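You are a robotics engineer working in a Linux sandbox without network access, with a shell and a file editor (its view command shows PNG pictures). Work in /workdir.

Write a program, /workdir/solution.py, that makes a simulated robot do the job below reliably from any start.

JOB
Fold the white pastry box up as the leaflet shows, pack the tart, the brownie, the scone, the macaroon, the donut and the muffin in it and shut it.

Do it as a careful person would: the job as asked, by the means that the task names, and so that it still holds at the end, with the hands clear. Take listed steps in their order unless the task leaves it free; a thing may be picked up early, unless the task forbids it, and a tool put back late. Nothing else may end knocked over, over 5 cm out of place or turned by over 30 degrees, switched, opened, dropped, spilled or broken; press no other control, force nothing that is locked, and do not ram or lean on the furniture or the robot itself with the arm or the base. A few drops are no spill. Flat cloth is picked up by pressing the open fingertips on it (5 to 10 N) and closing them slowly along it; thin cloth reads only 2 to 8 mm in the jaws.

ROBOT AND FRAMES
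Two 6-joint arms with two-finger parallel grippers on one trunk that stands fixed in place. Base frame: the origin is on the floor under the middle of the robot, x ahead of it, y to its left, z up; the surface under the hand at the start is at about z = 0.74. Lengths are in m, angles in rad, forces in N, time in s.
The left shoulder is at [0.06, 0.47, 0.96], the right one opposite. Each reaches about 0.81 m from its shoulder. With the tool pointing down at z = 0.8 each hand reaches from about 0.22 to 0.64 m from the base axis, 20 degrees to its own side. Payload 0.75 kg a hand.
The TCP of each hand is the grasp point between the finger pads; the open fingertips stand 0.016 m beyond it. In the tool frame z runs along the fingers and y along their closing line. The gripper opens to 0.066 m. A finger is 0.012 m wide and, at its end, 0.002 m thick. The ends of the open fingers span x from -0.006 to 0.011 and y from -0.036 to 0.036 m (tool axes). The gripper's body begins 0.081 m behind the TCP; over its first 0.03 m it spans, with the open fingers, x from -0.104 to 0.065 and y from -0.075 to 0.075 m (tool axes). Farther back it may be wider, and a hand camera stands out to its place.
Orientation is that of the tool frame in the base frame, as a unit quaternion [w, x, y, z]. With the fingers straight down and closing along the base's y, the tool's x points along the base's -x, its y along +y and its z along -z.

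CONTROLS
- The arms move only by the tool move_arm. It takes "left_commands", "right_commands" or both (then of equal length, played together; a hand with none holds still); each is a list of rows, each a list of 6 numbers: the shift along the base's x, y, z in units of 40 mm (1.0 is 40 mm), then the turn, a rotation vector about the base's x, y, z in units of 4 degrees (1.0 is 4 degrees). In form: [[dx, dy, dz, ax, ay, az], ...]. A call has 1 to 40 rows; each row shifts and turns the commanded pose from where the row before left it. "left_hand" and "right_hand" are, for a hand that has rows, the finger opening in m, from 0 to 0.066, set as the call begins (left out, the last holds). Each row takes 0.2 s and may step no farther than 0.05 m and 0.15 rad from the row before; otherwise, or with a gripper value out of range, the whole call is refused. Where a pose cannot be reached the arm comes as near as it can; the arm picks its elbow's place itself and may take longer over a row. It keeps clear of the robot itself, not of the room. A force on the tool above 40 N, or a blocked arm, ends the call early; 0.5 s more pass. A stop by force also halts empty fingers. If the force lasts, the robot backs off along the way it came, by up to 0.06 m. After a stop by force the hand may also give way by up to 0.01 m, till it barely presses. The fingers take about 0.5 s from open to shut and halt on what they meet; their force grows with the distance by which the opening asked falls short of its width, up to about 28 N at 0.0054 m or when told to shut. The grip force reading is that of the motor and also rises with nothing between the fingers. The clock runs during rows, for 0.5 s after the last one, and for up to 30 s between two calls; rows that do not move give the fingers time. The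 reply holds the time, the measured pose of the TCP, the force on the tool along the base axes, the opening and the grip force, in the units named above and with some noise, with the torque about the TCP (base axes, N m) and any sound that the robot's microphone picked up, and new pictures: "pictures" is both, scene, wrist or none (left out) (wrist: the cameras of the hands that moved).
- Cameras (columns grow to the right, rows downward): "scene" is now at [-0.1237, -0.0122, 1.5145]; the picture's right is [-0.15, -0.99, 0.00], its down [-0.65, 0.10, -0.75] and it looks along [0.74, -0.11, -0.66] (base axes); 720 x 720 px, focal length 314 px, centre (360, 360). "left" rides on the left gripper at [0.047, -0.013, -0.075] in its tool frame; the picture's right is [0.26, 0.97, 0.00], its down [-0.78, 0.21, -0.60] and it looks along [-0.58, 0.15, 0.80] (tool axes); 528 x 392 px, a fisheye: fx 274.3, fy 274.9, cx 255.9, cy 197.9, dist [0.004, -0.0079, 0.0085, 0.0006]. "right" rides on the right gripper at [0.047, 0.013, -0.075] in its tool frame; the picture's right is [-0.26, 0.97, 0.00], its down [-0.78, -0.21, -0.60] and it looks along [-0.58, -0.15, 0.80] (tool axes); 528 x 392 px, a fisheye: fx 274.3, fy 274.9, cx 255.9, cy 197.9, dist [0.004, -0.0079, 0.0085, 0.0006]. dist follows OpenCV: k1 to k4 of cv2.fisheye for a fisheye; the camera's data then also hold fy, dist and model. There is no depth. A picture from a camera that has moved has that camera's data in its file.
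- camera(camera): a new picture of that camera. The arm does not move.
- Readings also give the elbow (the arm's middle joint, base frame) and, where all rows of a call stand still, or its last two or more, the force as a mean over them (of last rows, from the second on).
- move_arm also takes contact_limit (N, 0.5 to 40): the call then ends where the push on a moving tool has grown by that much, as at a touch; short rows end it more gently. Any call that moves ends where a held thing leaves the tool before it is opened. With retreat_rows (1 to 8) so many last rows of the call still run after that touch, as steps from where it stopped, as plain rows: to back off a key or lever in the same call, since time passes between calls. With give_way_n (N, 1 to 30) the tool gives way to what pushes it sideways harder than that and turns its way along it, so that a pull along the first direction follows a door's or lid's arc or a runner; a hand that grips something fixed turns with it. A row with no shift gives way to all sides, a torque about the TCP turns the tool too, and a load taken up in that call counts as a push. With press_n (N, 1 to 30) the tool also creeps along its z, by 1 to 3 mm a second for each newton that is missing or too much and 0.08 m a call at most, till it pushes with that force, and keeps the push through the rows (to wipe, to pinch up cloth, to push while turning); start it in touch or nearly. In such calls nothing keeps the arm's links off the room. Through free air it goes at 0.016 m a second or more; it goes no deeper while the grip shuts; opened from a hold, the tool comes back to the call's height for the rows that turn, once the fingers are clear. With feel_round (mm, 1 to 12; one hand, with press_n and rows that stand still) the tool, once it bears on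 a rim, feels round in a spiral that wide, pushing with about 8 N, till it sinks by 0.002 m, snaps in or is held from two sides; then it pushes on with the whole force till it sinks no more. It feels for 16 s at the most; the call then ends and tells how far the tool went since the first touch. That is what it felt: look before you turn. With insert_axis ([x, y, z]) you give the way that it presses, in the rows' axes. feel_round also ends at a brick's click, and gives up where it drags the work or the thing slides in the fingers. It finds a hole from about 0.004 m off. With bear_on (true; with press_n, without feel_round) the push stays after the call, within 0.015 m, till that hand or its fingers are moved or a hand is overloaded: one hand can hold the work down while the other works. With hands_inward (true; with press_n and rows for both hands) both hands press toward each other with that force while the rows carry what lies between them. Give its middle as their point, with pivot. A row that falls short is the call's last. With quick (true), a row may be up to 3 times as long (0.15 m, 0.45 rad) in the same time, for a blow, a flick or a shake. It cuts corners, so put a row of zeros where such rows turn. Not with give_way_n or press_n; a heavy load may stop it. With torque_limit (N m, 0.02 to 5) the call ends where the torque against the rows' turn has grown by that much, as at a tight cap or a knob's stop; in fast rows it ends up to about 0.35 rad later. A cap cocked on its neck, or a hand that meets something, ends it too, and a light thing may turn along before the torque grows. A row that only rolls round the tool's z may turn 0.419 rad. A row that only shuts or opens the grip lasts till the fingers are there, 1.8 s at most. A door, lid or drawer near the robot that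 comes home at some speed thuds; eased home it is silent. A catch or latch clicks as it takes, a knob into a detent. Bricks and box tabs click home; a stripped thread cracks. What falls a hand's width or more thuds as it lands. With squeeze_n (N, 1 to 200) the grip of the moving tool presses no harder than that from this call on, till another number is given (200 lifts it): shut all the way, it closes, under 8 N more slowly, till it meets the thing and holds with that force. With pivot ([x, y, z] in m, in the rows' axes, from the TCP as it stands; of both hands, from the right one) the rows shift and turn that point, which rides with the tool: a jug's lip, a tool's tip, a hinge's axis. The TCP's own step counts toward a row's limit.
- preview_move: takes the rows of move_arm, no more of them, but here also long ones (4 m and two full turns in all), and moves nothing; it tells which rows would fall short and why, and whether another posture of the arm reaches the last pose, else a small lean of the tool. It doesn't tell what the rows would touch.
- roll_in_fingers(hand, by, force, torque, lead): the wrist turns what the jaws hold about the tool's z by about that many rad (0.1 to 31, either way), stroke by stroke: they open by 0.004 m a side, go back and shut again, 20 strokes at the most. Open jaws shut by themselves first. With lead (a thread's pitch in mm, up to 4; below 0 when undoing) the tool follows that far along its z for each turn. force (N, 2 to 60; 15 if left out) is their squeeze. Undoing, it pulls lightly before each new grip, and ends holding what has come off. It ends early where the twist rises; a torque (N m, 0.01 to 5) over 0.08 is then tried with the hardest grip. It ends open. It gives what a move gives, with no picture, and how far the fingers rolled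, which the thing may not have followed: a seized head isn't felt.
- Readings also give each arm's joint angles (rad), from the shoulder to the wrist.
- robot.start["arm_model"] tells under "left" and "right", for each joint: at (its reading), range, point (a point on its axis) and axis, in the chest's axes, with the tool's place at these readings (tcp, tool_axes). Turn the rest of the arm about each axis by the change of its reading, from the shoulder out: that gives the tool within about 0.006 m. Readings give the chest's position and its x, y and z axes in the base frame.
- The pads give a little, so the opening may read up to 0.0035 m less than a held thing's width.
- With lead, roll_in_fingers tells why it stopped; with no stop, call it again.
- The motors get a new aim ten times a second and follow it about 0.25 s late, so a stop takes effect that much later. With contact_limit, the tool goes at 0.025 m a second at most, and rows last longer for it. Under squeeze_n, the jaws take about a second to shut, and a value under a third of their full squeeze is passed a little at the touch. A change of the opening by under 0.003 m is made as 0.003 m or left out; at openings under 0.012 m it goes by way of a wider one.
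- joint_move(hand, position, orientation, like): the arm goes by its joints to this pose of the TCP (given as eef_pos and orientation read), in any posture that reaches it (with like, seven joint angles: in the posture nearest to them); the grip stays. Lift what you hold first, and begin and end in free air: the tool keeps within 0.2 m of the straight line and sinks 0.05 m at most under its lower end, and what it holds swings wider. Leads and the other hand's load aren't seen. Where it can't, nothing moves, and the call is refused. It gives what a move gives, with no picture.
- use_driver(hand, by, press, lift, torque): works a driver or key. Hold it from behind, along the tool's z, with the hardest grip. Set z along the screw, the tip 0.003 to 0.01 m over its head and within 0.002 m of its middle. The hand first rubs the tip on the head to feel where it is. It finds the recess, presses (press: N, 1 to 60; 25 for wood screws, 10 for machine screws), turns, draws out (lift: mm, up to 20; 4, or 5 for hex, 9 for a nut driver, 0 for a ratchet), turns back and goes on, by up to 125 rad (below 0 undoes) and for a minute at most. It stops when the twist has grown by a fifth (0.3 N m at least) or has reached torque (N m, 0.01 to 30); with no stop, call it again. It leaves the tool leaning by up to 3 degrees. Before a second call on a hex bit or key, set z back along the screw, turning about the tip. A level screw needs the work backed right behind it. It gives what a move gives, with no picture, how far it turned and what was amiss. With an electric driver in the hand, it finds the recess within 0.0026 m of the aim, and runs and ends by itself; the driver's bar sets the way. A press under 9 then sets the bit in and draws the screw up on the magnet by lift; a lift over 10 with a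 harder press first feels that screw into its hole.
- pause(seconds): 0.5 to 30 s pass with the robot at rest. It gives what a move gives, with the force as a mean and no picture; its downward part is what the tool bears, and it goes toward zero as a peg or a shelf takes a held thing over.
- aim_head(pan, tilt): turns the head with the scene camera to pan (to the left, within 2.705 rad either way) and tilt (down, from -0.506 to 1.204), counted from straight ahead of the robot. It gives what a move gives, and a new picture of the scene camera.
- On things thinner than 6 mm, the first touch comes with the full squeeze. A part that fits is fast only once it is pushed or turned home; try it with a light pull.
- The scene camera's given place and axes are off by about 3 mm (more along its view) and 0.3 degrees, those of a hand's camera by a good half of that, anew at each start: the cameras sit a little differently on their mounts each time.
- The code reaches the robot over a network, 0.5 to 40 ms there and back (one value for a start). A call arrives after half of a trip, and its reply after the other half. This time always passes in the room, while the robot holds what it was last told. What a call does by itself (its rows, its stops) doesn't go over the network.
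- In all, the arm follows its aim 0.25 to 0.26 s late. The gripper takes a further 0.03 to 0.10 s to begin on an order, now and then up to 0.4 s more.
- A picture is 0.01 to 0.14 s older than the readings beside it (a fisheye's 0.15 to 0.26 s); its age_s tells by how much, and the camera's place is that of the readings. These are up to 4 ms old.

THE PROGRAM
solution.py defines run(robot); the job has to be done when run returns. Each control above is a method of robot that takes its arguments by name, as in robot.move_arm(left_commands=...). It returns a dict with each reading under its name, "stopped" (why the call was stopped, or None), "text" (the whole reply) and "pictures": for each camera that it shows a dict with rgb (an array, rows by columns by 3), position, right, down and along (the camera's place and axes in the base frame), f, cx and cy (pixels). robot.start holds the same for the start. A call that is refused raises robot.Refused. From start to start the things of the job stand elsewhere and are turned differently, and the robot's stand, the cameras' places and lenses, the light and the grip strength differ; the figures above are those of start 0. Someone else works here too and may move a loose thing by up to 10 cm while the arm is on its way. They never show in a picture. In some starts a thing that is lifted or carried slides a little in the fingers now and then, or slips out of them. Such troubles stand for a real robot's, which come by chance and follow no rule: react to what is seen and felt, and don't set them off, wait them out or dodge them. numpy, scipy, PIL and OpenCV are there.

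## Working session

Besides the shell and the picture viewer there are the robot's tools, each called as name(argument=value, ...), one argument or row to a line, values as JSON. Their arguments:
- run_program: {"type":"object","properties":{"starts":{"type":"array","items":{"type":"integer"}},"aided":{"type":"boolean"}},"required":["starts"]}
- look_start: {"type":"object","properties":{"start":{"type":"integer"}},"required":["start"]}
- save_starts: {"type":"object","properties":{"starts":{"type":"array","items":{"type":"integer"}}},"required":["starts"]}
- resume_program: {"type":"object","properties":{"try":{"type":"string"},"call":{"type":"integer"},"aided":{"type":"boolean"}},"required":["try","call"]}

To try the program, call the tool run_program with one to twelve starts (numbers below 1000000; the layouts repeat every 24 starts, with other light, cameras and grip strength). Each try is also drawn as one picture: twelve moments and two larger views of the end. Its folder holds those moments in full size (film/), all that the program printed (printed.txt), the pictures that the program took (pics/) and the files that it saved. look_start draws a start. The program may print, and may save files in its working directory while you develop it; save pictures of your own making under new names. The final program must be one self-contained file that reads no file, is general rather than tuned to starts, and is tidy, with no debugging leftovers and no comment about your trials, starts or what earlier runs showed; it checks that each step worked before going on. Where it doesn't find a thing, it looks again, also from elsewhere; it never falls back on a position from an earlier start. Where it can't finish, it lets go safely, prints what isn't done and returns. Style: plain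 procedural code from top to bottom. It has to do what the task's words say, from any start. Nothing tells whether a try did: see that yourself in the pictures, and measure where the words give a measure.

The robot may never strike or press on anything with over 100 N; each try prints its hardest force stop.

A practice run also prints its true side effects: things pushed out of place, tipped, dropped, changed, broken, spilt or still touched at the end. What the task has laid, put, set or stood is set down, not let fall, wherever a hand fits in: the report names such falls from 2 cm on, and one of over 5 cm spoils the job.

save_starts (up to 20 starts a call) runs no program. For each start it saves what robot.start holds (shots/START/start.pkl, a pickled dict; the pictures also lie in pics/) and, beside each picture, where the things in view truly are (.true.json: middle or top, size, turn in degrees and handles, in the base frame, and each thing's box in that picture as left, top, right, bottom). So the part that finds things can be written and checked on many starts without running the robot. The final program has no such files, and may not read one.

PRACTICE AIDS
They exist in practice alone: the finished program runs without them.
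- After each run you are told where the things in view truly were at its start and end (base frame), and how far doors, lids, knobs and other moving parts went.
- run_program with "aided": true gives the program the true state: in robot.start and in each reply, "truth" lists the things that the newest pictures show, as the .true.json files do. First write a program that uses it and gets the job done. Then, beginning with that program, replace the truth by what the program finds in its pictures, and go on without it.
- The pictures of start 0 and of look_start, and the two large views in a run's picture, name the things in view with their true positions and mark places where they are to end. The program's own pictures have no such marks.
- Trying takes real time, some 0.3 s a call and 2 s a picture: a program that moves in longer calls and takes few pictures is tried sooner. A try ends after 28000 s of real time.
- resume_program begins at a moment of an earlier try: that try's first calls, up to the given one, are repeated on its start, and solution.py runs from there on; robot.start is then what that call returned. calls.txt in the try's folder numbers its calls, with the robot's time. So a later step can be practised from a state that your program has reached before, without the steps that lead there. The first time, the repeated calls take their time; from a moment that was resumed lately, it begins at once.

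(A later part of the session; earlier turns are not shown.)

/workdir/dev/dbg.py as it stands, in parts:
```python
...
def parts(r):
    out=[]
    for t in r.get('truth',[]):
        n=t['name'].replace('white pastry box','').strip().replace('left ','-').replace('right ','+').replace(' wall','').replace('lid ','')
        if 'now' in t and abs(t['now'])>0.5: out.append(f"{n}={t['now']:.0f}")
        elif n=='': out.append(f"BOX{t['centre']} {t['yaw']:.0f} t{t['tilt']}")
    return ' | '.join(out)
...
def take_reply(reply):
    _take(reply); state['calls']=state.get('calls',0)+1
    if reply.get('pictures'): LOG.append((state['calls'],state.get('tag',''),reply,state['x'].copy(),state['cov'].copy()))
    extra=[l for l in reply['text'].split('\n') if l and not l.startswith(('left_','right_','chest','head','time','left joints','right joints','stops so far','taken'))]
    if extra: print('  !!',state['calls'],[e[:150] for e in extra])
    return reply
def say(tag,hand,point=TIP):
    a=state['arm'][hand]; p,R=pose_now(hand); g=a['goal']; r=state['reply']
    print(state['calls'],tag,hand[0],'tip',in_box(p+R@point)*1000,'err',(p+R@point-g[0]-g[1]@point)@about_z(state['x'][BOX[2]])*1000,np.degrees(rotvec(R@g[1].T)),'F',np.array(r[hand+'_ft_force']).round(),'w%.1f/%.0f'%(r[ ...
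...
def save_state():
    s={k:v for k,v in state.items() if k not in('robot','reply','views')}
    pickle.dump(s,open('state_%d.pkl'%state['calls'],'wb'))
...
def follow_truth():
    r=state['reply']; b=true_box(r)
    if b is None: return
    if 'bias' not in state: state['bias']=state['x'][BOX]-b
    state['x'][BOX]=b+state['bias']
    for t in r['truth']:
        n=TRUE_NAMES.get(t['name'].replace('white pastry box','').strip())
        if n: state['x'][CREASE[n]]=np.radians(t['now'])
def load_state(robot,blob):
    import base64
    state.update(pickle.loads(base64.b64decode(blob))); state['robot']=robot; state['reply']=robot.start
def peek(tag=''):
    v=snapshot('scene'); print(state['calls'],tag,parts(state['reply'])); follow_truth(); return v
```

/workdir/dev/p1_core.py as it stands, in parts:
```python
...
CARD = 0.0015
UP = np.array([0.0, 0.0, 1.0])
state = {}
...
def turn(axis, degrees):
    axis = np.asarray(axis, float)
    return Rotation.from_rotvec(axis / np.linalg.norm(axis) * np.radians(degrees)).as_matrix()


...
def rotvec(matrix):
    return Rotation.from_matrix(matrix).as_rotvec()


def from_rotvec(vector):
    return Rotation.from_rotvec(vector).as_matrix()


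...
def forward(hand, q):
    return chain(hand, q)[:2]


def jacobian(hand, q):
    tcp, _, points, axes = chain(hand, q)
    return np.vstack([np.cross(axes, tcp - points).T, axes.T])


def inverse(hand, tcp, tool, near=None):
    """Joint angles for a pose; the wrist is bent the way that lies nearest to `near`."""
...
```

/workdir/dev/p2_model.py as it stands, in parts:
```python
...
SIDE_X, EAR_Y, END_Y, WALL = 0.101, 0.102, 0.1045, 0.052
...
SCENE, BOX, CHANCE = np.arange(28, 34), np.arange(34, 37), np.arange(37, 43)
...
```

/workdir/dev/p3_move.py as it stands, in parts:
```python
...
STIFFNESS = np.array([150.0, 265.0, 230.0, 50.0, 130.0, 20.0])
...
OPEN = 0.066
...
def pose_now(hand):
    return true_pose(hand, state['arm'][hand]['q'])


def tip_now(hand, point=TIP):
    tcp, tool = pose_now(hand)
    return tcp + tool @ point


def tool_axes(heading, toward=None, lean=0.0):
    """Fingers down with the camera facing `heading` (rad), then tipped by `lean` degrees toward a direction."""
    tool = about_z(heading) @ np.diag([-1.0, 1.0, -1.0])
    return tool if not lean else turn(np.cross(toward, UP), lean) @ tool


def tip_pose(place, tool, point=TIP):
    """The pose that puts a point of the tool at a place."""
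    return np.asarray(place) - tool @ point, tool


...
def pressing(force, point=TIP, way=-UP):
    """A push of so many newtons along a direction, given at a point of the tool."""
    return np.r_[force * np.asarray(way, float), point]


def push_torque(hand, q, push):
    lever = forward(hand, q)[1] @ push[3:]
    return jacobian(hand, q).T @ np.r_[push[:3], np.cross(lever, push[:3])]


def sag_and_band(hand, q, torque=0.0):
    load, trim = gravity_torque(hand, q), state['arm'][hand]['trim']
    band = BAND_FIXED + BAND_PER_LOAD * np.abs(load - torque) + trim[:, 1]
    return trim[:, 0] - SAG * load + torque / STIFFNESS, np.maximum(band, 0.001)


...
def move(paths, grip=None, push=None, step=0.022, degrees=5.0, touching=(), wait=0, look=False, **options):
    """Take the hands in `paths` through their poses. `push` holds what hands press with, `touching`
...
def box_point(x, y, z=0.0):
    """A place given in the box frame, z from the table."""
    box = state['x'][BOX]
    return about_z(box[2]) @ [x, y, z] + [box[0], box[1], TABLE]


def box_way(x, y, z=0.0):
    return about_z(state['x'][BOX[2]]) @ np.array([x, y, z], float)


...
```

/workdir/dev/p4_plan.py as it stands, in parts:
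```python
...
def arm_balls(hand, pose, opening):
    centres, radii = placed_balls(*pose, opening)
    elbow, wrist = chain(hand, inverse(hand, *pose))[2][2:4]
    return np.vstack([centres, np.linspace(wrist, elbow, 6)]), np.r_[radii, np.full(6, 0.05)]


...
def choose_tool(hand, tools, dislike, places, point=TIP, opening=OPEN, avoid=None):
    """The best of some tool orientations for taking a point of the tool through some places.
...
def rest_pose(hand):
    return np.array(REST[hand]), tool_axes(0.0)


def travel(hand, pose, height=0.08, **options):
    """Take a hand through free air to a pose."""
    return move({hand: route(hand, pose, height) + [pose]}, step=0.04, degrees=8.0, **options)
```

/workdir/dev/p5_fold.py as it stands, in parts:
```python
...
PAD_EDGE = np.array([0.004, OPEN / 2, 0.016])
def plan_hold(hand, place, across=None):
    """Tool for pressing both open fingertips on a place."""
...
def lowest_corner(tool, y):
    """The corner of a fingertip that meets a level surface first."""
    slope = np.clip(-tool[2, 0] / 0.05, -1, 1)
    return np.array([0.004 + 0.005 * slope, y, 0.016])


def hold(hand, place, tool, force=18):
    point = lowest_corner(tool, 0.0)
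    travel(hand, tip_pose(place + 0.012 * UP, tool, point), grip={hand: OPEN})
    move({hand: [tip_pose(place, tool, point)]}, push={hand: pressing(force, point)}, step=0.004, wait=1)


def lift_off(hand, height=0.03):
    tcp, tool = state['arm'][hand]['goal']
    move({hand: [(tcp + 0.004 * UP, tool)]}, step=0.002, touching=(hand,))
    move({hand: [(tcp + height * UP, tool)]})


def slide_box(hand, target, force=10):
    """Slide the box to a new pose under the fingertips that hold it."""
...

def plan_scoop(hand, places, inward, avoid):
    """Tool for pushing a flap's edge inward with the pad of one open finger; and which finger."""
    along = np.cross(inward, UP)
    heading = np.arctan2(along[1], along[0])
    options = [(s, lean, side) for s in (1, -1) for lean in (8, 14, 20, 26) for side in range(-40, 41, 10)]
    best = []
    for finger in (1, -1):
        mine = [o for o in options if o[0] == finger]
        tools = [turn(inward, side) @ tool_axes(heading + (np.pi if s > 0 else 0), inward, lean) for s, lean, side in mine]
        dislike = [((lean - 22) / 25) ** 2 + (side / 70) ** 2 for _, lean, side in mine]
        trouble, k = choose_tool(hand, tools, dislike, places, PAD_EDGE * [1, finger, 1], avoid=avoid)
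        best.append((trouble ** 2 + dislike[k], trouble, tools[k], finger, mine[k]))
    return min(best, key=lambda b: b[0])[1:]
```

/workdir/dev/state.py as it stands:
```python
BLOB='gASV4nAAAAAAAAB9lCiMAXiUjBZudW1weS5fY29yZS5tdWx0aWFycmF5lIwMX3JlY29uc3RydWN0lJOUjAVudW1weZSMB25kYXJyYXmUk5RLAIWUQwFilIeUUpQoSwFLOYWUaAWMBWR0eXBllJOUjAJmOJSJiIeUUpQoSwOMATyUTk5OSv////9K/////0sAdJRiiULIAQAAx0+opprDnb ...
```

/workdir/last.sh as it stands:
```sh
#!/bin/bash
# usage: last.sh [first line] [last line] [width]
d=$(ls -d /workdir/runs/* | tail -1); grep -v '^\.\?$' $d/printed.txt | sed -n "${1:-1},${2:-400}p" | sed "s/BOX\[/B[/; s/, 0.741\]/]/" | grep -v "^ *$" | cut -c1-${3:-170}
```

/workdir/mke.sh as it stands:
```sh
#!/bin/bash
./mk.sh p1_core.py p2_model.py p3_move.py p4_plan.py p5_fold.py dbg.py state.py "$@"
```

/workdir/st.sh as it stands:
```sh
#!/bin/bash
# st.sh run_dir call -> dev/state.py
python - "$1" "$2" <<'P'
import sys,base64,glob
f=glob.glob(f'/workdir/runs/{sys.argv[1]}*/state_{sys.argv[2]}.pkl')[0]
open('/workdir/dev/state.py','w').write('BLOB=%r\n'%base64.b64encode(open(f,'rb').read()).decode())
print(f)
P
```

```bash
cd /workdir && cat > dev/e10.py <<'E'
def trial(hand,crease,inward,width,lean,side,finger,sq,pre,rise):
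    at=lambda out,z: crease-inward*out+UP*z
    along=np.cross(inward,UP); heading=np.arctan2(along[1],along[0])
    tool=turn(inward,side)@tool_axes(heading+(np.pi if finger>0 else 0),inward,lean)
    point=lowest_corner(tool,finger*OPEN/2)
    P=lambda out,z: tip_pose(at(out,z),tool,point)
    def ang():
        t=[t['now'] for t in state['reply'].get('truth',[]) if t['name'].endswith('right side')]
        return t[0] if t else -1
    def rep(t):
        w=state['reply'][hand+'_grip_width']; p=tip_now(hand,point*[1,w/OPEN,1])-crease
        return '%s(%.1f,%.1f w%.0f f%.1f a%.1f)'%(t,(-p@inward-width)*1000,p[2]*1000,w*1000,state['reply'][hand+'_finger_force'],ang())
    out=[]
    travel(hand,P(width+0.005,0.008),height=0.02,grip={hand:OPEN},squeeze_n=200)
    move({hand:[P(width+0.005,0.0)]},push={hand:pressing(3,point)},step=0.003); out.append(rep('d'))
    if pre>3: move({hand:[P(width+0.005,0.0)]},push={hand:pressing(pre,point)},step=0.003,wait=2); out.append(rep('p%.0f'%state['reply'][hand+'_ft_force'][2]))
    kw={hand+'_commands':[[0]*6]*(8 if rise else 14),hand+'_hand':0.03 if rise else 0.015}
    take_reply(state['robot'].move_arm(squeeze_n=sq,pictures='none' if rise else 'wrist',**kw)); out.append(rep('i'))
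    a=state['arm'][hand]
    if rise:
        take_reply(state['robot'].move_arm(pictures='wrist',**{hand+'_commands':[[0,0,rise/0.04,0,0,0],[0]*6]})); out.append(rep('r'))
        a['aim']=(a['aim'][0]+rise*UP,a['aim'][1])
    print(state['calls'],lean,side,sq,pre,' '.join(out),parts(state['reply']))
    move({hand:[P(width+0.015,0.006)]},step=0.005,grip={hand:OPEN},squeeze_n=200,look=True); follow_truth()
def run(robot):
    load_state(robot,BLOB); peek()
    for lean,side,sq,pre,rise in ((7,5,15,20,0),(15,30,15,15,0),(7,20,3,3,0.017),(7,30,3,3,0.02),(7,20,3,3,0.02),(7,5,3,3,0.02),(7,20,3,3,0.03)):
        trial('left',box_point(SIDE_X,0.0),box_way(-1,0),WALL,lean,side,-1,sq,pre,rise)
    print(' '*3500)
E
./mke.sh e10.py
```

```text
(no output)
```

resume_program(
  try="020_start5",
  call=25,
  aided=true,
)

```text
start 5: the program ran to its end; ended at 141 s after 36 calls; force stops 0; side effects: tart box is still touched; picture: runs/023_start5/film.png
truly, at the start (base frame, m): white pastry box middle [0.415, 0.226, 0.741], turned -4.0 degrees; tart middle [0.314, -0.241, 0.751], turned -155.0 degrees; white pastry box inside top [0.415, 0.227, 0.742], turned -4.0 degrees; brownie middle [0.333, -0.323, 0.751], turned -35.0 degrees; scone middle [0.337, -0.135, 0.753], turned -80.0 degrees; macaroon middle [0.547, -0.065, 0.754], turned -7.0 degrees; donut middle [0.428, -0.306, 0.75], turned 150.0 degrees; muffin middle [0.493, -0.182, 0.755], turned 65.0 degrees; white pastry box left front ear middle [0.28, 0.103, 0.741], turned to -0.0 degrees (shut 90.0, open 0.0); white pastry box front wall middle [0.406, 0.095, 0.741], turned to -0.0 degrees (shut 90.0, open 0.0); white pastry box wall top middle [0.405, 0.067, 0.741], turned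 to -0.0 degrees (shut 90.0, open 0.0); white pastry box inner wall middle [0.403, 0.039, 0.741], turned to -0.0 degrees (shut 90.0, open 0.0); white pastry box left side middle [0.288, 0.234, 0.741], turned to 0.0 degrees (shut 90.0, open 0.0); white pastry box right front ear middle [0.533, 0.086, 0.741], turned to -0.0 degrees (shut 90.0, open 0.0); white pastry box right side middle [0.542, 0.217, 0.741], turned to 0.0 degrees (shut 90.0, open 0.0); white pastry box left back ear middle [0.298, 0.364, 0.741], turned to 0.0 degrees (shut 90.0, open 0.0)
truly, at the end (base frame, m): white pastry box middle [0.396, 0.203, 0.741], turned 12.0 degrees; tart middle [0.314, -0.241, 0.751], turned -155.0 degrees; white pastry box inside top [0.396, 0.205, 0.742], turned 12.0 degrees; brownie middle [0.333, -0.323, 0.751], turned -35.0 degrees; scone middle [0.337, -0.135, 0.753], turned -80.0 degrees; macaroon middle [0.547, -0.065, 0.754], turned -7.0 degrees; muffin middle [0.493, -0.182, 0.755], turned 65.0 degrees; white pastry box right side middle [0.52, 0.231, 0.741], turned to 0.0 degrees (shut 90.0, open 0.0); white pastry box front wall middle [0.424, 0.076, 0.741], turned to 0.0 degrees (shut 90.0, open 0.0); white pastry box wall top middle [0.43, 0.048, 0.741], turned to -0.0 degrees (shut 90.0, open 0.0); white pastry box left front ear middle [0.3, 0.048, 0.741], turned to 0.2 degrees (shut 90.0, open 0.0); white pastry box left side middle [0.272, 0.176, 0.741], turned to 0.0 degrees (shut 90.0, open 0.0); white pastry box inner wall middle [0.436, 0.021, 0.741], turned to -0.0 degrees (shut 90.0, open 0.0); white pastry box right back ear middle [0.492, 0.358, 0.741], turned to 0.0 degrees (shut 90.0, open 0.0); white pastry box right front ear middle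 [0.548, 0.102, 0.741], turned to 0.0 degrees (shut 90.0, open 0.0); white pastry box back wall middle [0.368, 0.331, 0.741], turned to 0.0 degrees (shut 90.0, open 0.0)
truly, parts that move: white pastry box left front ear turns from 90 (shut) to 0 (open) degrees: -0 at the start, -0 to 0.2 on the way, 0.2 at the end; white pastry box front wall turns from 90 (shut) to 0 (open) degrees: -0 at the start, -0 to -0 on the way, 0 at the end; white pastry box wall top turns from 90 (shut) to 0 (open) degrees: -0 at the start, -0 to -0 on the way, -0 at the end; white pastry box inner wall turns from 90 (shut) to 0 (open) degrees: -0 at the start, -0 to -0 on the way, -0 at the end; white pastry box left side turns from 90 (shut) to 0 (open) degrees: 0 at the start, 0 to 0 on the way, 0 at the end; white pastry box right front ear turns from 90 (shut) to 0 (open) degrees: -0 at the start, -0 to -0 on the way, 0 at the end; white pastry box right side turns from 90 (shut) to 0 (open) degrees: 0 at the start, 0 to 12.9 on the way, 0 at the end; white pastry box left back ear turns from 90 (shut) to 0 (open) degrees: 0 at the start, 0 to 0 on the way, 0 at the end
```

```bash
cd /workdir && ./last.sh 1 80 700
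```

```text
26  B[0.431, 0.189] -3 t0
30 7 5 15 20 d(2.0,-0.9 w66 f0.1 a-0.0) p20(2.4,-1.6 w66 f0.0 a-0.0) i(-13.8,-1.1 w17 f6.0 a-0.0) B[0.416, 0.196] 3 t0
35 15 30 15 15 d(3.1,0.1 w65 f0.1 a0.0) p14(3.1,-0.1 w64 f0.0 a0.0) i(-9.2,0.2 w17 f4.6 a0.1) B[0.406, 0.2] 7 t0
40 7 20 3 3 d(3.9,-0.5 w66 f0.0 a0.1) i(1.2,-0.4 w48 f2.4 a0.1) r(0.1,0.4 w48 f3.7 a0.8) B[0.405, 0.2] 8 t0 | +side=1
45 7 30 3 3 d(2.8,-0.2 w65 f0.0 a0.8) i(0.6,-0.3 w53 f1.8 a0.8) r(-0.9,2.1 w54 f3.4 a2.8) B[0.403, 0.201] 9 t0 | +side=3
50 7 20 3 3 d(5.9,-0.5 w66 f0.0 a1.1) i(0.5,0.5 w48 f2.0 a1.8) r(-1.6,3.5 w48 f3.2 a4.8) B[0.401, 0.202] 10 t0 | +side=5
55 7 5 3 3 d(4.8,-0.8 w66 f0.0 a0.6) i(0.6,-0.6 w49 f1.8 a1.7) r(-1.2,1.5 w50 f3.2 a3.8) B[0.399, 0.203] 11 t0 | +side=4
60 7 20 3 3 d(3.6,-0.6 w66 f0.0 a0.8) i(0.0,-0.2 w48 f2.7 a0.9) r(-3.0,10.8 w49 f3.4 a12.9) B[0.396, 0.203] 12 t0 | +side=13
```

```bash
cd /workdir
python - <<'E'
s=open('dev/p5_fold.py').read()
a=s.index('def plan_scoop(')
s=s[:a]+'''def plan_scoop(hand, places, inward, avoid):
    """Tool for pushing a flap's edge inward with the pad of one finger; and which finger."""
    along = np.cross(inward, UP)
    heading = np.arctan2(along[1], along[0])
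    options = [(lean, side) for lean in (7, 11) for side in range(-35, 36, 5)]
    dislike = [((lean - 11) / 15) ** 2 + (side / 55) ** 2 for lean, side in options]
    best = []
    for finger in (1, -1):
        tools = [turn(inward, side) @ tool_axes(heading + (np.pi if finger > 0 else 0), inward, lean) for lean, side in options]
        trouble, k = choose_tool(hand, tools, dislike, places, PAD_EDGE * [1, finger, 1], avoid=avoid)
        best.append((trouble ** 2 + dislike[k], trouble, tools[k], finger, options[k]))
    return min(best, key=lambda b: b[0])[1:]


def shift_aim(hand, shifts, **options):
    """Plain rows: the command shifts by these vectors, with nothing added for sag or friction."""
    rows = [np.round(np.r_[np.asarray(shift) / 0.04, 0, 0, 0], 3).tolist() for shift in shifts]
    arm = state['arm'][hand]
    reply = take_reply(state['robot'].move_arm(**{hand + '_commands': rows}, **options))
    arm['aim'], arm['goal'] = (arm['aim'][0] + np.sum(rows, 0)[:3] * 0.04, arm['aim'][1]), pose_now(hand)
    return reply


'''
open('dev/p5_fold.py','w').write(s)
E
cat > dev/e9.py <<'E'
def scoop(hand,crease,inward,width,avoid,end=172):
    at=lambda out,z: crease-inward*out+UP*z
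    r=0.68*width
    arc=[(0.72*width,0.38*width),(0.42*width,0.48*width)]+[(r*np.cos(a),r*np.sin(a)+0.001) for a in np.radians(np.linspace(80,end,7))]
    trouble,tool,finger,opt=plan_scoop(hand,[at(width+0.007,0),at(arc[-1][0]+0.018,0.005)],inward,avoid)
    print('scoop',trouble,opt)
    point=lowest_corner(tool,finger*OPEN/2)
    P=lambda out,z: tip_pose(at(out,z),tool,point)
    def rep(t):
        w=state['reply'][hand+'_grip_width']; p=tip_now(hand,point*[1,w/0.066/abs(point[1])*0.033,1])-crease
        print(state['calls'],'%s(%.1f,%.1f w%.0f f%.1f)'%(t,(-p@inward-width)*1000,p[2]*1000,w*1000,state['reply'][hand+'_finger_force']),np.round(state['reply'][hand+'_ft_force']),parts(state['reply']) if state['reply'].get('pictures') else '')
    travel(hand,P(width+0.006,0.01),grip={hand:OPEN},squeeze_n=200)
    move({hand:[P(width+0.006,0.0)]},push={hand:pressing(3,point)},step=0.003); rep('down')
    shift_aim(hand,np.zeros((8,3)),squeeze_n=3,**{hand+'_hand':0.03}); rep('in')
    q=state['arm'][hand]['q']; band=sag_and_band(hand,q)[1]
    slack=2*band[1]*abs(jacobian(hand,q)[2,1]); print('slack',slack)
    shift_aim(hand,[UP*(slack+0.008),UP*0.008+inward*0.002],pictures='wrist'); rep('rise')
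    point=lowest_corner(tool,finger*0.015)
    state['arm'][hand]['push']=np.zeros(6)
    move({hand:[P(*a) for a in arc[:2]]},grip={hand:0.03},squeeze_n=20,push={hand:pressing(1,point,2*inward)},step=0.008,look=True); rep('rise2')
    move({hand:[P(*a) for a in arc[2:]]},push={hand:pressing(5,point)},step=0.01,look=True); rep('over')
    move({hand:[P(*a) for a in arc[-2:1:-1]]+[P(0.025,0.035)]},step=0.015,look=True); rep('back')
    move({hand:[P(0.025,0.08)]},step=0.015,look=True); rep('off')
def run(robot):
    load_state(robot,BLOB); peek()
    avoid=arm_balls('right',pose_now('right'),OPEN)
    for s in (-1,1):
        scoop('left',box_point(s*SIDE_X,0.02),box_way(-s,0),WALL,avoid); peek(); save_state()
    travel('left',rest_pose('left')); peek(); save_state()
    print(' '*3500)
E
./st.sh 019 19; ./mke.sh e9.py
```

```text
/workdir/runs/019_start5/state_19.pkl
```

resume_program(
  try="019_start5",
  call=19,
  aided=true,
)

```text
start 5: the program ran to its end; ended at 100 s after 21 calls; force stops 0; side effects: tart box is still touched; picture: runs/024_start5/film.png
truly, at the start (base frame, m): white pastry box middle [0.415, 0.226, 0.741], turned -4.0 degrees; tart middle [0.314, -0.241, 0.751], turned -155.0 degrees; white pastry box inside top [0.415, 0.227, 0.742], turned -4.0 degrees; brownie middle [0.333, -0.323, 0.751], turned -35.0 degrees; scone middle [0.337, -0.135, 0.753], turned -80.0 degrees; macaroon middle [0.547, -0.065, 0.754], turned -7.0 degrees; donut middle [0.428, -0.306, 0.75], turned 150.0 degrees; muffin middle [0.493, -0.182, 0.755], turned 65.0 degrees; white pastry box left front ear middle [0.28, 0.103, 0.741], turned to -0.0 degrees (shut 90.0, open 0.0); white pastry box front wall middle [0.406,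 0.095, 0.741], turned to -0.0 degrees (shut 90.0, open 0.0); white pastry box wall top middle [0.405, 0.067, 0.741], turned to -0.0 degrees (shut 90.0, open 0.0); white pastry box inner wall middle [0.403, 0.039, 0.741], turned to -0.0 degrees (shut 90.0, open 0.0); white pastry box left side middle [0.288, 0.234, 0.741], turned to 0.0 degrees (shut 90.0, open 0.0); white pastry box right front ear middle [0.533, 0.086, 0.741], turned to -0.0 degrees (shut 90.0, open 0.0); white pastry box right side middle [0.542, 0.217, 0.741], turned to 0.0 degrees (shut 90.0, open 0.0); white pastry box left back ear middle [0.298, 0.364, 0.741], turned to 0.0 degrees (shut 90.0, open 0.0)
truly, at the end (base frame, m): white pastry box middle [0.426, 0.189, 0.741], turned -1.0 degrees; tart middle [0.314, -0.241, 0.751], turned -155.0 degrees; white pastry box inside top [0.426, 0.19, 0.742], turned -1.0 degrees; brownie middle [0.333, -0.323, 0.751], turned -35.0 degrees; scone middle [0.337, -0.135, 0.753], turned -80.0 degrees; macaroon middle [0.547, -0.065, 0.754], turned -7.0 degrees; white pastry box front wall middle [0.425, 0.058, 0.741], turned to 0.0 degrees (shut 90.0, open 0.0); white pastry box wall top middle [0.425, 0.03, 0.741], turned to -0.0 degrees (shut 90.0, open 0.0); white pastry box inner wall middle [0.425, 0.002, 0.741], turned to -0.0 degrees (shut 90.0, open 0.0); white pastry box left front ear middle [0.299, 0.059, 0.741], turned to 0.0 degrees (shut 90.0, open 0.0); white pastry box right front ear middle [0.552, 0.057, 0.741], turned to 0.0 degrees (shut 90.0, open 0.0); white pastry box left side middle [0.299, 0.19, 0.741], turned to 0.0 degrees (shut 90.0, open 0.0); white pastry box right side middle [0.554, 0.188, 0.741], turned to 0.0 degrees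 (shut 90.0, open 0.0); white pastry box back wall middle [0.428, 0.32, 0.741], turned to 0.0 degrees (shut 90.0, open 0.0); white pastry box left back ear middle [0.301, 0.32, 0.741], turned to 0.0 degrees (shut 90.0, open 0.0); white pastry box right back ear middle [0.554, 0.318, 0.741], turned to 0.0 degrees (shut 90.0, open 0.0)
truly, parts that move: white pastry box left front ear turns from 90 (shut) to 0 (open) degrees: -0 at the start, -0 to -0 on the way, 0 at the end; white pastry box front wall turns from 90 (shut) to 0 (open) degrees: -0 at the start, -0 to -0 on the way, 0 at the end; white pastry box wall top turns from 90 (shut) to 0 (open) degrees: -0 at the start, -0 to -0 on the way, -0 at the end; white pastry box inner wall turns from 90 (shut) to 0 (open) degrees: -0 at the start, -0 to -0 on the way, -0 at the end; white pastry box left side turns from 90 (shut) to 0 (open) degrees: 0 at the start, 0 to 0 on the way, 0 at the end; white pastry box right front ear turns from 90 (shut) to 0 (open) degrees: -0 at the start, -0 to -0 on the way, 0 at the end; white pastry box right side turns from 90 (shut) to 0 (open) degrees: 0 at the start, 0 to 0 on the way, 0 at the end; white pastry box left back ear turns from 90 (shut) to 0 (open) degrees: 0 at the start, 0 to 0 on the way, 0 at the end
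```

```bash
cd /workdir && ./last.sh 1 80 200
```

```text
20  B[0.431, 0.188] -3 t0
scoop 0.5252749328167188 (7, 0)
22 down(7.1,1.5 w66 f0.1) [-4.  4. 17.] 
23 in(6.7,1.1 w60 f2.4) [-5.  3. 20.] 
slack 0.011321508391732633
24 rise(-2.2,16.6 w40 f0.1) [ 1. -2. -6.] B[0.431, 0.188] -3 t0
25 rise2(-29.2,24.8 w32 f0.1) [-6.  5.  2.] B[0.431, 0.188] -3 t0
26 over(-83.2,2.8 w29 f1.1) [-8.  5.  6.] B[0.431, 0.188] -3 t0
27 back(-28.5,35.3 w29 f0.0) [ 4. -2. -5.] B[0.431, 0.188] -3 t0
28 off(-27.1,79.3 w29 f0.0) [-1.  0. -7.] B[0.431, 0.188] -3 t0
29  B[0.431, 0.188] -3 t0
scoop 0.5247164707989083 (7, 20)
31 down(4.4,-0.5 w66 f0.1) [-6.  2.  6.] 
32 in(-1.0,-0.6 w44 f2.1) [-5.  2.  4.] 
slack 0.028304049364521362
33 rise(-17.2,20.0 w31 f0.1) [ 6. -3. -4.] B[0.426, 0.189] -1 t0
34 rise2(-29.4,27.5 w31 f0.1) [ 9. -3. -4.] B[0.426, 0.189] -1 t0
35 over(-87.6,3.6 w31 f0.2) [2. 0. 3.] B[0.426, 0.189] -1 t0
36 back(-27.0,33.7 w31 f0.0) [-14.   4.   2.] B[0.426, 0.189] -1 t0
37 off(-25.7,82.1 w31 f0.1) [-2. -1. -4.] B[0.426, 0.189] -1 t0
38  B[0.426, 0.189] -1 t0
40  B[0.426, 0.189] -1 t0
```

```bash
cd /workdir
cat > dev/e10.py <<'E'
def jrows(hand,dqs,**o):
    a=state['arm'][hand]; q0=inverse(hand,*a['aim'],a['q']); aim=a['aim']; rows=[]
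    for dq in dqs:
        t=forward(hand,q0+dq); row=np.round(np.r_[(t[0]-aim[0])/0.04,np.degrees(rotvec(t[1]@aim[1].T))/4],3)
        aim=(aim[0]+row[:3]*0.04,from_rotvec(np.radians(row[3:]*4))@aim[1]); rows.append(row.tolist())
    take_reply(state['robot'].move_arm(**{hand+'_commands':rows},**o)); a['aim']=aim; a['goal']=pose_now(hand); a['push']=np.zeros(6)
def trial(hand,crease,inward,width,lean,side,finger,sq,deep,rise=0.007):
    at=lambda out,z: crease-inward*out+UP*z
    along=np.cross(inward,UP); heading=np.arctan2(along[1],along[0])
    tool=turn(inward,side)@tool_axes(heading+(np.pi if finger>0 else 0),inward,lean)
    point=lowest_corner(tool,finger*OPEN/2)
    P=lambda out,z: tip_pose(at(out,z),tool,point)
    def ang():
        t=[t['now'] for t in state['reply'].get('truth',[]) if t['name'].endswith('right side')]
        return t[0] if t else -1
    def rep(t):
        w=state['reply'][hand+'_grip_width']; p=tip_now(hand,point*[1,w/OPEN,1])-crease
        return '%s(%.1f,%.1f w%.0f f%.1f F%.0f a%.1f)'%(t,(-p@inward-width)*1000,p[2]*1000,w*1000,state['reply'][hand+'_finger_force'],state['reply'][hand+'_ft_force'][2],ang())
    out=[]
    travel(hand,P(width+0.005,0.008),height=0.02,grip={hand:OPEN},squeeze_n=200)
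    move({hand:[P(width+0.005,0.0)]},push={hand:pressing(3,point)},step=0.003); out.append(rep('d'))
    shift_aim(hand,np.zeros((8,3)),squeeze_n=sq,**{hand+'_hand':0.03}); out.append(rep('i'))
    q=state['arm'][hand]['q']; dq=push_torque(hand,q,pressing(deep,point))/STIFFNESS
    if deep: jrows(hand,[dq/2,dq,dq],pictures='wrist'); out.append(rep('p'))
    up=np.linalg.solve(jacobian(hand,q),np.r_[0,0,1,0,0,0]); band=sag_and_band(hand,q)[1]
    base=-dq-push_torque(hand,q,pressing(3,point))/STIFFNESS+np.array([0,-2*band[1],0,0,0,0])
    jrows(hand,[base*0.6,base+up*rise,base+up*rise],pictures='wrist'); out.append(rep('r'))
    print(state['calls'],lean,side,sq,deep,' '.join(out),parts(state['reply']))
    move({hand:[P(width+0.015,0.008),P(width+0.015,0.015),P(width-0.01,0.015)]},step=0.008,grip={hand:OPEN},squeeze_n=200)
    move({hand:[P(width-0.01,0.002)]},push={hand:pressing(8,point)},step=0.005)
    move({hand:[P(width-0.01,0.012)]},step=0.005,look=True); follow_truth()
def run(robot):
    load_state(robot,BLOB); peek()
    slide_box('right',state['x'][BOX]+[-0.035,0,0]); lift_off('right'); peek()
    place=box_point(-0.03,-0.05,CARD)
    tr,tool=plan_hold('right',place); hold('right',place,tool,25); say('hold','right'); peek(); save_state()
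    for lean,side,sq,deep in ((4,0,3,20),(4,0,3,20),(4,0,3,0),(4,15,3,20),(10,0,3,20),(4,0,3,12),(7,25,3,20),(4,0,2,20),(4,-10,3,20)):
        trial('left',box_point(SIDE_X,-0.02),box_way(-1,0),WALL,lean,side,-1,sq,deep)
    print(' '*3500)
E
./st.sh 020 25; ./mke.sh e10.py
```

```text
/workdir/runs/020_start5/state_25.pkl
```

resume_program(
  try="020_start5",
  call=25,
  aided=true,
)

```text
start 5: the program ran to its end; ended at 213 s after 79 calls; force stops 0; side effects: tart box is still touched; picture: runs/025_start5/film.png
truly, at the start (base frame, m): white pastry box middle [0.415, 0.226, 0.741], turned -4.0 degrees; tart middle [0.314, -0.241, 0.751], turned -155.0 degrees; white pastry box inside top [0.415, 0.227, 0.742], turned -4.0 degrees; brownie middle [0.333, -0.323, 0.751], turned -35.0 degrees; scone middle [0.337, -0.135, 0.753], turned -80.0 degrees; macaroon middle [0.547, -0.065, 0.754], turned -7.0 degrees; donut middle [0.428, -0.306, 0.75], turned 150.0 degrees; muffin middle [0.493, -0.182, 0.755], turned 65.0 degrees; white pastry box left front ear middle [0.28, 0.103, 0.741], turned to -0.0 degrees (shut 90.0, open 0.0); white pastry box front wall middle [0.406, 0.095, 0.741], turned to -0.0 degrees (shut 90.0, open 0.0); white pastry box wall top middle [0.405, 0.067, 0.741], turned to -0.0 degrees (shut 90.0, open 0.0); white pastry box inner wall middle [0.403, 0.039, 0.741], turned to -0.0 degrees (shut 90.0, open 0.0); white pastry box left side middle [0.288, 0.234, 0.741], turned to 0.0 degrees (shut 90.0, open 0.0); white pastry box right front ear middle [0.533, 0.086, 0.741], turned to -0.0 degrees (shut 90.0, open 0.0); white pastry box right side middle [0.542, 0.217, 0.741], turned to 0.0 degrees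 (shut 90.0, open 0.0); white pastry box left back ear middle [0.298, 0.364, 0.741], turned to 0.0 degrees (shut 90.0, open 0.0)
truly, at the end (base frame, m): white pastry box middle [0.403, 0.193, 0.741], turned -2.0 degrees; tart middle [0.314, -0.241, 0.751], turned -155.0 degrees; white pastry box inside top [0.403, 0.194, 0.742], turned -2.0 degrees; brownie middle [0.333, -0.323, 0.751], turned -35.0 degrees; scone middle [0.337, -0.135, 0.753], turned -80.0 degrees; macaroon middle [0.547, -0.065, 0.754], turned -7.0 degrees; muffin middle [0.493, -0.182, 0.755], turned 65.0 degrees; white pastry box right side middle [0.53, 0.188, 0.741], turned to -0.0 degrees (shut 90.0, open 0.0); white pastry box front wall middle [0.397, 0.062, 0.741], turned to 0.0 degrees (shut 90.0, open 0.0); white pastry box wall top middle [0.396, 0.034, 0.741], turned to -0.0 degrees (shut 90.0, open 0.0); white pastry box left side middle [0.276, 0.199, 0.741], turned to 0.0 degrees (shut 90.0, open 0.0); white pastry box right front ear middle [0.524, 0.056, 0.741], turned to 0.1 degrees (shut 90.0, open 0.0); white pastry box left front ear middle [0.271, 0.067, 0.741], turned to 0.0 degrees (shut 90.0, open 0.0); white pastry box inner wall middle [0.395, 0.006, 0.741], turned to -0.0 degrees (shut 90.0, open 0.0); white pastry box right back ear middle [0.535, 0.318, 0.741], turned to 0.1 degrees (shut 90.0, open 0.0); white pastry box back wall middle [0.408, 0.324, 0.741], turned to 0.0 degrees (shut 90.0, open 0.0)
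truly, parts that move: white pastry box left front ear turns from 90 (shut) to 0 (open) degrees: -0 at the start, -0 to -0 on the way, 0 at the end; white pastry box front wall turns from 90 (shut) to 0 (open) degrees: -0 at the start, -0 to -0 on the way, 0 at the end; white pastry box wall top turns from 90 (shut) to 0 (open) degrees: -0 at the start, -0 to -0 on the way, -0 at the end; white pastry box inner wall turns from 90 (shut) to 0 (open) degrees: -0 at the start, -0 to -0 on the way, -0 at the end; white pastry box left side turns from 90 (shut) to 0 (open) degrees: 0 at the start, 0 to 0 on the way, 0 at the end; white pastry box right front ear turns from 90 (shut) to 0 (open) degrees: -0 at the start, -0 to 0.1 on the way, 0.1 at the end; white pastry box right side turns from 90 (shut) to 0 (open) degrees: 0 at the start, 0 to 1.2 on the way, -0 at the end; white pastry box left back ear turns from 90 (shut) to 0 (open) degrees: 0 at the start, 0 to 0 on the way, 0 at the end
```

```bash
cd /workdir && ./last.sh 1 80 260
```

```text
26  B[0.431, 0.189] -3 t0
30  B[0.406, 0.187] -4 t0
32 hold r tip [-28.7 -49.4   5.9] err [-0.2 -2.9  1.2] [-0.4  0.3 -0.1] F [ -5. -11.  31.] w65.9/0 
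33  B[0.406, 0.188] -4 t0
38 4 0 3 20 d(1.1,0.9 w65 f0.0 F10 a-0.0) i(-10.8,1.0 w31 f1.1 F6 a-0.0) p(-10.7,0.6 w32 f2.3 F23 a-0.0) r(-9.6,16.2 w31 f0.0 F-4 a0.0) B[0.406, 0.188] -4 t0
46 4 0 3 20 d(5.2,-0.7 w66 f0.1 F3 a-0.0) i(1.2,-0.7 w52 f2.6 F2 a-0.0) p(1.4,-1.3 w48 f6.4 F18 a-0.0) r(-8.8,14.1 w31 f0.1 F-5 a0.1) B[0.405, 0.19] -3 t0
53 4 0 3 0 d(1.8,-0.7 w65 f0.1 F9 a-0.0) i(0.6,-0.6 w50 f1.6 F3 a-0.0) r(-7.3,12.8 w34 f0.0 F-4 a1.2) B[0.405, 0.191] -3 t0 | +side=1
61 4 15 3 20 d(3.9,-0.6 w65 f0.0 F9 a-0.0) i(0.1,-0.3 w45 f3.1 F4 a-0.0) p(0.3,-0.7 w45 f3.0 F18 a-0.0) r(-8.2,13.0 w31 f0.0 F-5 a-0.0) B[0.404, 0.192] -3 t0
69 10 0 3 20 d(5.1,-0.6 w66 f0.0 F5 a-0.0) i(1.5,-0.4 w52 f2.0 F2 a0.0) p(1.1,-1.1 w49 f3.5 F19 a-0.0) r(-8.2,16.7 w33 f0.1 F-4 a0.4) B[0.404, 0.192] -3 t0
77 4 0 3 12 d(1.5,-0.7 w65 f0.1 F7 a-0.0) i(0.3,-0.2 w49 f2.3 F2 a0.5) p(0.4,-1.0 w49 f3.1 F13 a-0.0) r(-7.7,13.9 w32 f0.0 F-3 a0.5) B[0.403, 0.193] -3 t0
85 7 25 3 20 d(4.3,-0.2 w65 f0.1 F6 a-0.0) i(1.1,-0.1 w46 f2.9 F4 a0.0) p(1.2,-0.6 w46 f3.0 F23 a0.0) r(-9.2,13.2 w30 f0.0 F-5 a0.0) B[0.403, 0.193] -3 t0
93 4 0 2 20 d(2.5,-0.8 w65 f0.0 F7 a-0.0) i(1.1,-0.9 w50 f3.0 F2 a-0.0) p(1.3,-1.2 w51 f4.4 F18 a-0.0) r(-4.8,15.1 w36 f0.1 F-4 a0.6) B[0.403, 0.193] -3 t0 | +side=1
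101 4 -10 3 20 d(3.6,-0.9 w66 f0.0 F8 a-0.0) i(1.5,-0.5 w48 f2.8 F6 a-0.0) p(1.5,-0.9 w49 f4.2 F20 a-0.0) r(-5.3,15.6 w38 f0.0 F-4 a0.0) B[0.403, 0.193] -2 t0
```

```bash
cd /workdir
cat > dev/e11.py <<'E'
def trial(hand,crease,inward,width,name,lean,side,finger,fam,*par):
    at=lambda out,z: crease-inward*out+UP*z
    along=np.cross(inward,UP); heading=np.arctan2(along[1],along[0])
    tool=turn(inward,side)@tool_axes(heading+(np.pi if finger>0 else 0),inward,lean)
    point=lowest_corner(tool,finger*OPEN/2)
    P=lambda out,z: tip_pose(at(width+out/1000,z/1000),tool,point)
    def ang():
        t=[t['now'] for t in state['reply'].get('truth',[]) if t['name'].endswith(name)]
        return t[0] if t else -1
    def rep(t):
        w=state['reply'][hand+'_grip_width']; p=tip_now(hand,point*[1,w/OPEN,1])-crease
        return '%s(%.1f,%.1f w%.0f f%.1f)'%(t,(-p@inward-width)*1000,p[2]*1000,w*1000,state['reply'][hand+'_finger_force'])
    out=[]
    travel(hand,P(7,8),height=0.012,grip={hand:OPEN},squeeze_n=200)
    move({hand:[P(7,0)]},push={hand:pressing(3,point)},step=0.003); out.append(rep('d'))
    if fam=='A':
        d1,d2,n2,zd=par
        path=[P(o,-zd) for o in np.linspace(7,-d1,5)[1:]]+[P(-d1-(d2-d1)*k/n2,-zd+(10+zd)*k/n2) for k in range(1,n2+1)]
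        state['arm'][hand]['push']=np.zeros(6)
        move({hand:path},step=0.05,touching=(hand,),look=True)
    if fam=='B':
        sq,rise,inw=par
        shift_aim(hand,np.zeros((8,3)),squeeze_n=sq,**{hand+'_hand':0.03}); out.append(rep('i'))
        shift_aim(hand,[UP*rise/1000+inward*inw/1000,0*UP],pictures='wrist')
    out.append(rep('r'))
    print(fam,lean,side,par,' '.join(out),'A=%.1f'%ang(),parts(state['reply']).split('|')[0])
    move({hand:[P(15,9),P(15,16),P(-12,16)]},step=0.01,grip={hand:OPEN},squeeze_n=200)
    move({hand:[P(-12,2)]},push={hand:pressing(8,point)},step=0.005)
    move({hand:[P(-12,12)]},step=0.005,look=True); follow_truth()
def run(robot):
    load_state(robot,BLOB); peek()
    T=[]
    for lean in (5,14):
        for d1,d2,n2,zd in ((1,5,1,3),(4,8,1,3),(4,14,1,3),(8,14,1,3),(2,10,2,3),(4,9,1,7)):
            T.append((lean,10,-1,'A',d1,d2,n2,zd))
    for par in ((2,26,0),(3,26,0),(2,26,4),(2,22,-2)): T.append((7,10,-1,'B')+par)
    for t in T: trial('left',box_point(SIDE_X,-0.03),box_way(-1,0),WALL,'right side',*t)
    print(' '*3500)
E
./st.sh 025 33; ./mke.sh e11.py
```

```text
/workdir/runs/025_start5/state_33.pkl
```

resume_program(
  try="025_start5",
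  call=33,
  aided=true,
)

```text
start 5: the program ran to its end; ended at 228 s after 101 calls; force stops 0; side effects: tart box is still touched; picture: runs/026_start5/film.png
truly, at the start (base frame, m): white pastry box middle [0.415, 0.226, 0.741], turned -4.0 degrees; tart middle [0.314, -0.241, 0.751], turned -155.0 degrees; white pastry box inside top [0.415, 0.227, 0.742], turned -4.0 degrees; brownie middle [0.333, -0.323, 0.751], turned -35.0 degrees; scone middle [0.337, -0.135, 0.753], turned -80.0 degrees; macaroon middle [0.547, -0.065, 0.754], turned -7.0 degrees; donut middle [0.428, -0.306, 0.75], turned 150.0 degrees; muffin middle [0.493, -0.182, 0.755], turned 65.0 degrees; white pastry box left front ear middle [0.28, 0.103, 0.741], turned to -0.0 degrees (shut 90.0, open 0.0); white pastry box front wall middle [0.406, 0.095, 0.741], turned to -0.0 degrees (shut 90.0, open 0.0); white pastry box wall top middle [0.405, 0.067, 0.741], turned to -0.0 degrees (shut 90.0, open 0.0); white pastry box inner wall middle [0.403, 0.039, 0.741], turned to -0.0 degrees (shut 90.0, open 0.0); white pastry box left side middle [0.288, 0.234, 0.741], turned to 0.0 degrees (shut 90.0, open 0.0); white pastry box right front ear middle [0.533, 0.086, 0.741], turned to -0.0 degrees (shut 90.0, open 0.0); white pastry box right side middle [0.542, 0.217, 0.741], turned to 0.0 degrees (shut 90.0, open 0.0); white pastry box left back ear middle [0.298, 0.364, 0.741], turned to 0.0 degrees (shut 90.0, open 0.0)
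truly, at the end (base frame, m): white pastry box middle [0.405, 0.192, 0.741], turned -3.0 degrees; tart middle [0.314, -0.241, 0.751], turned -155.0 degrees; white pastry box inside top [0.405, 0.193, 0.742], turned -3.0 degrees; brownie middle [0.333, -0.323, 0.751], turned -35.0 degrees; scone middle [0.337, -0.135, 0.753], turned -80.0 degrees; macaroon middle [0.547, -0.065, 0.754], turned -7.0 degrees; muffin middle [0.493, -0.182, 0.755], turned 65.0 degrees; white pastry box right side middle [0.531, 0.185, 0.741], turned to -0.0 degrees (shut 90.0, open 0.0); white pastry box front wall middle [0.398, 0.061, 0.741], turned to 0.0 degrees (shut 90.0, open 0.0); white pastry box wall top middle [0.396, 0.033, 0.741], turned to -0.0 degrees (shut 90.0, open 0.0); white pastry box right front ear middle [0.524, 0.054, 0.741], turned to 0.0 degrees (shut 90.0, open 0.0); white pastry box left side middle [0.278, 0.199, 0.741], turned to 0.0 degrees (shut 90.0, open 0.0); white pastry box left front ear middle [0.271, 0.067, 0.741], turned to 0.0 degrees (shut 90.0, open 0.0); white pastry box inner wall middle [0.395, 0.005, 0.741], turned to -0.0 degrees (shut 90.0, open 0.0); white pastry box right back ear middle [0.538, 0.315, 0.741], turned to 0.0 degrees (shut 90.0, open 0.0); white pastry box back wall middle [0.411, 0.323, 0.741], turned to 0.0 degrees (shut 90.0, open 0.0)
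truly, parts that move: white pastry box left front ear turns from 90 (shut) to 0 (open) degrees: -0 at the start, -0 to -0 on the way, 0 at the end; white pastry box front wall turns from 90 (shut) to 0 (open) degrees: -0 at the start, -0 to -0 on the way, 0 at the end; white pastry box wall top turns from 90 (shut) to 0 (open) degrees: -0 at the start, -0 to -0 on the way, -0 at the end; white pastry box inner wall turns from 90 (shut) to 0 (open) degrees: -0 at the start, -0 to -0 on the way, -0 at the end; white pastry box left side turns from 90 (shut) to 0 (open) degrees: 0 at the start, 0 to 0 on the way, 0 at the end; white pastry box right front ear turns from 90 (shut) to 0 (open) degrees: -0 at the start, -0 to -0 on the way, 0 at the end; white pastry box right side turns from 90 (shut) to 0 (open) degrees: 0 at the start, 0 to 9.7 on the way, -0 at the end; white pastry box left back ear turns from 90 (shut) to 0 (open) degrees: 0 at the start, 0 to 0 on the way, 0 at the end
```

```bash
cd /workdir && ./last.sh 1 80 200
```

```text
34  B[0.406, 0.188] -4 t0
A 5 10 (1, 5, 1, 3) d(4.3,-0.7 w66 f0.1) r(-3.4,12.9 w66 f0.1) A=0.0 B[0.406, 0.188] -4 t0
A 5 10 (4, 8, 1, 3) d(5.4,-0.7 w66 f0.0) r(-6.6,10.4 w66 f0.1) A=0.1 B[0.406, 0.189] -4 t0
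A 5 10 (4, 14, 1, 3) d(8.3,-0.1 w66 f0.0) r(-15.1,10.4 w66 f0.1) A=1.3 B[0.406, 0.189] -4 t0 
A 5 10 (8, 14, 1, 3) d(7.7,-0.6 w66 f0.0) r(-13.3,9.8 w66 f0.0) A=-0.0 B[0.407, 0.189] -4 t0
A 5 10 (2, 10, 2, 3) d(7.3,-0.7 w66 f0.1) r(-10.3,9.8 w66 f0.0) A=1.3 B[0.407, 0.189] -4 t0 
A 5 10 (4, 9, 1, 7) d(6.3,-0.6 w66 f0.1) r(-9.7,9.6 w66 f0.1) A=1.2 B[0.407, 0.19] -4 t0 
A 14 10 (1, 5, 1, 3) d(6.2,-0.2 w65 f0.1) r(-5.8,10.9 w66 f0.0) A=0.0 B[0.407, 0.19] -4 t0
A 14 10 (4, 8, 1, 3) d(7.5,-0.1 w66 f0.0) r(-8.1,9.7 w66 f0.0) A=-0.0 B[0.407, 0.19] -4 t0
A 14 10 (4, 14, 1, 3) d(7.5,-0.1 w65 f0.1) r(-14.0,8.8 w66 f0.1) A=-0.0 B[0.407, 0.19] -4 t0
A 14 10 (8, 14, 1, 3) d(5.9,-0.1 w65 f0.1) r(-14.2,8.7 w66 f0.0) A=-0.0 B[0.407, 0.19] -4 t0
A 14 10 (2, 10, 2, 3) d(7.8,-0.4 w65 f0.1) r(-8.3,9.2 w66 f0.0) A=-0.0 B[0.407, 0.19] -4 t0
A 14 10 (4, 9, 1, 7) d(4.8,-0.5 w65 f0.2) r(-8.2,10.4 w66 f0.2) A=0.0 B[0.407, 0.19] -4 t0
B 7 10 (2, 26, 0) d(5.6,-0.4 w66 f0.1) i(1.2,-0.3 w49 f1.6) r(-13.4,4.0 w37 f0.1) A=-0.0 B[0.407, 0.191] -4 t0
B 7 10 (3, 26, 0) d(8.8,1.7 w66 f0.3) i(1.0,-0.2 w43 f2.1) r(-0.5,8.8 w44 f3.6) A=9.7 B[0.406, 0.191] -3 t0 
B 7 10 (2, 26, 4) d(7.2,-0.4 w66 f0.0) i(0.7,-0.2 w45 f1.8) r(-18.7,6.3 w30 f0.0) A=0.2 B[0.405, 0.192] -3 t0
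B 7 10 (2, 22, -2) d(7.6,0.3 w66 f0.1) i(0.5,-0.5 w46 f1.5) r(-0.6,6.0 w46 f0.1) A=2.0 B[0.405, 0.192] -3 t0 
```

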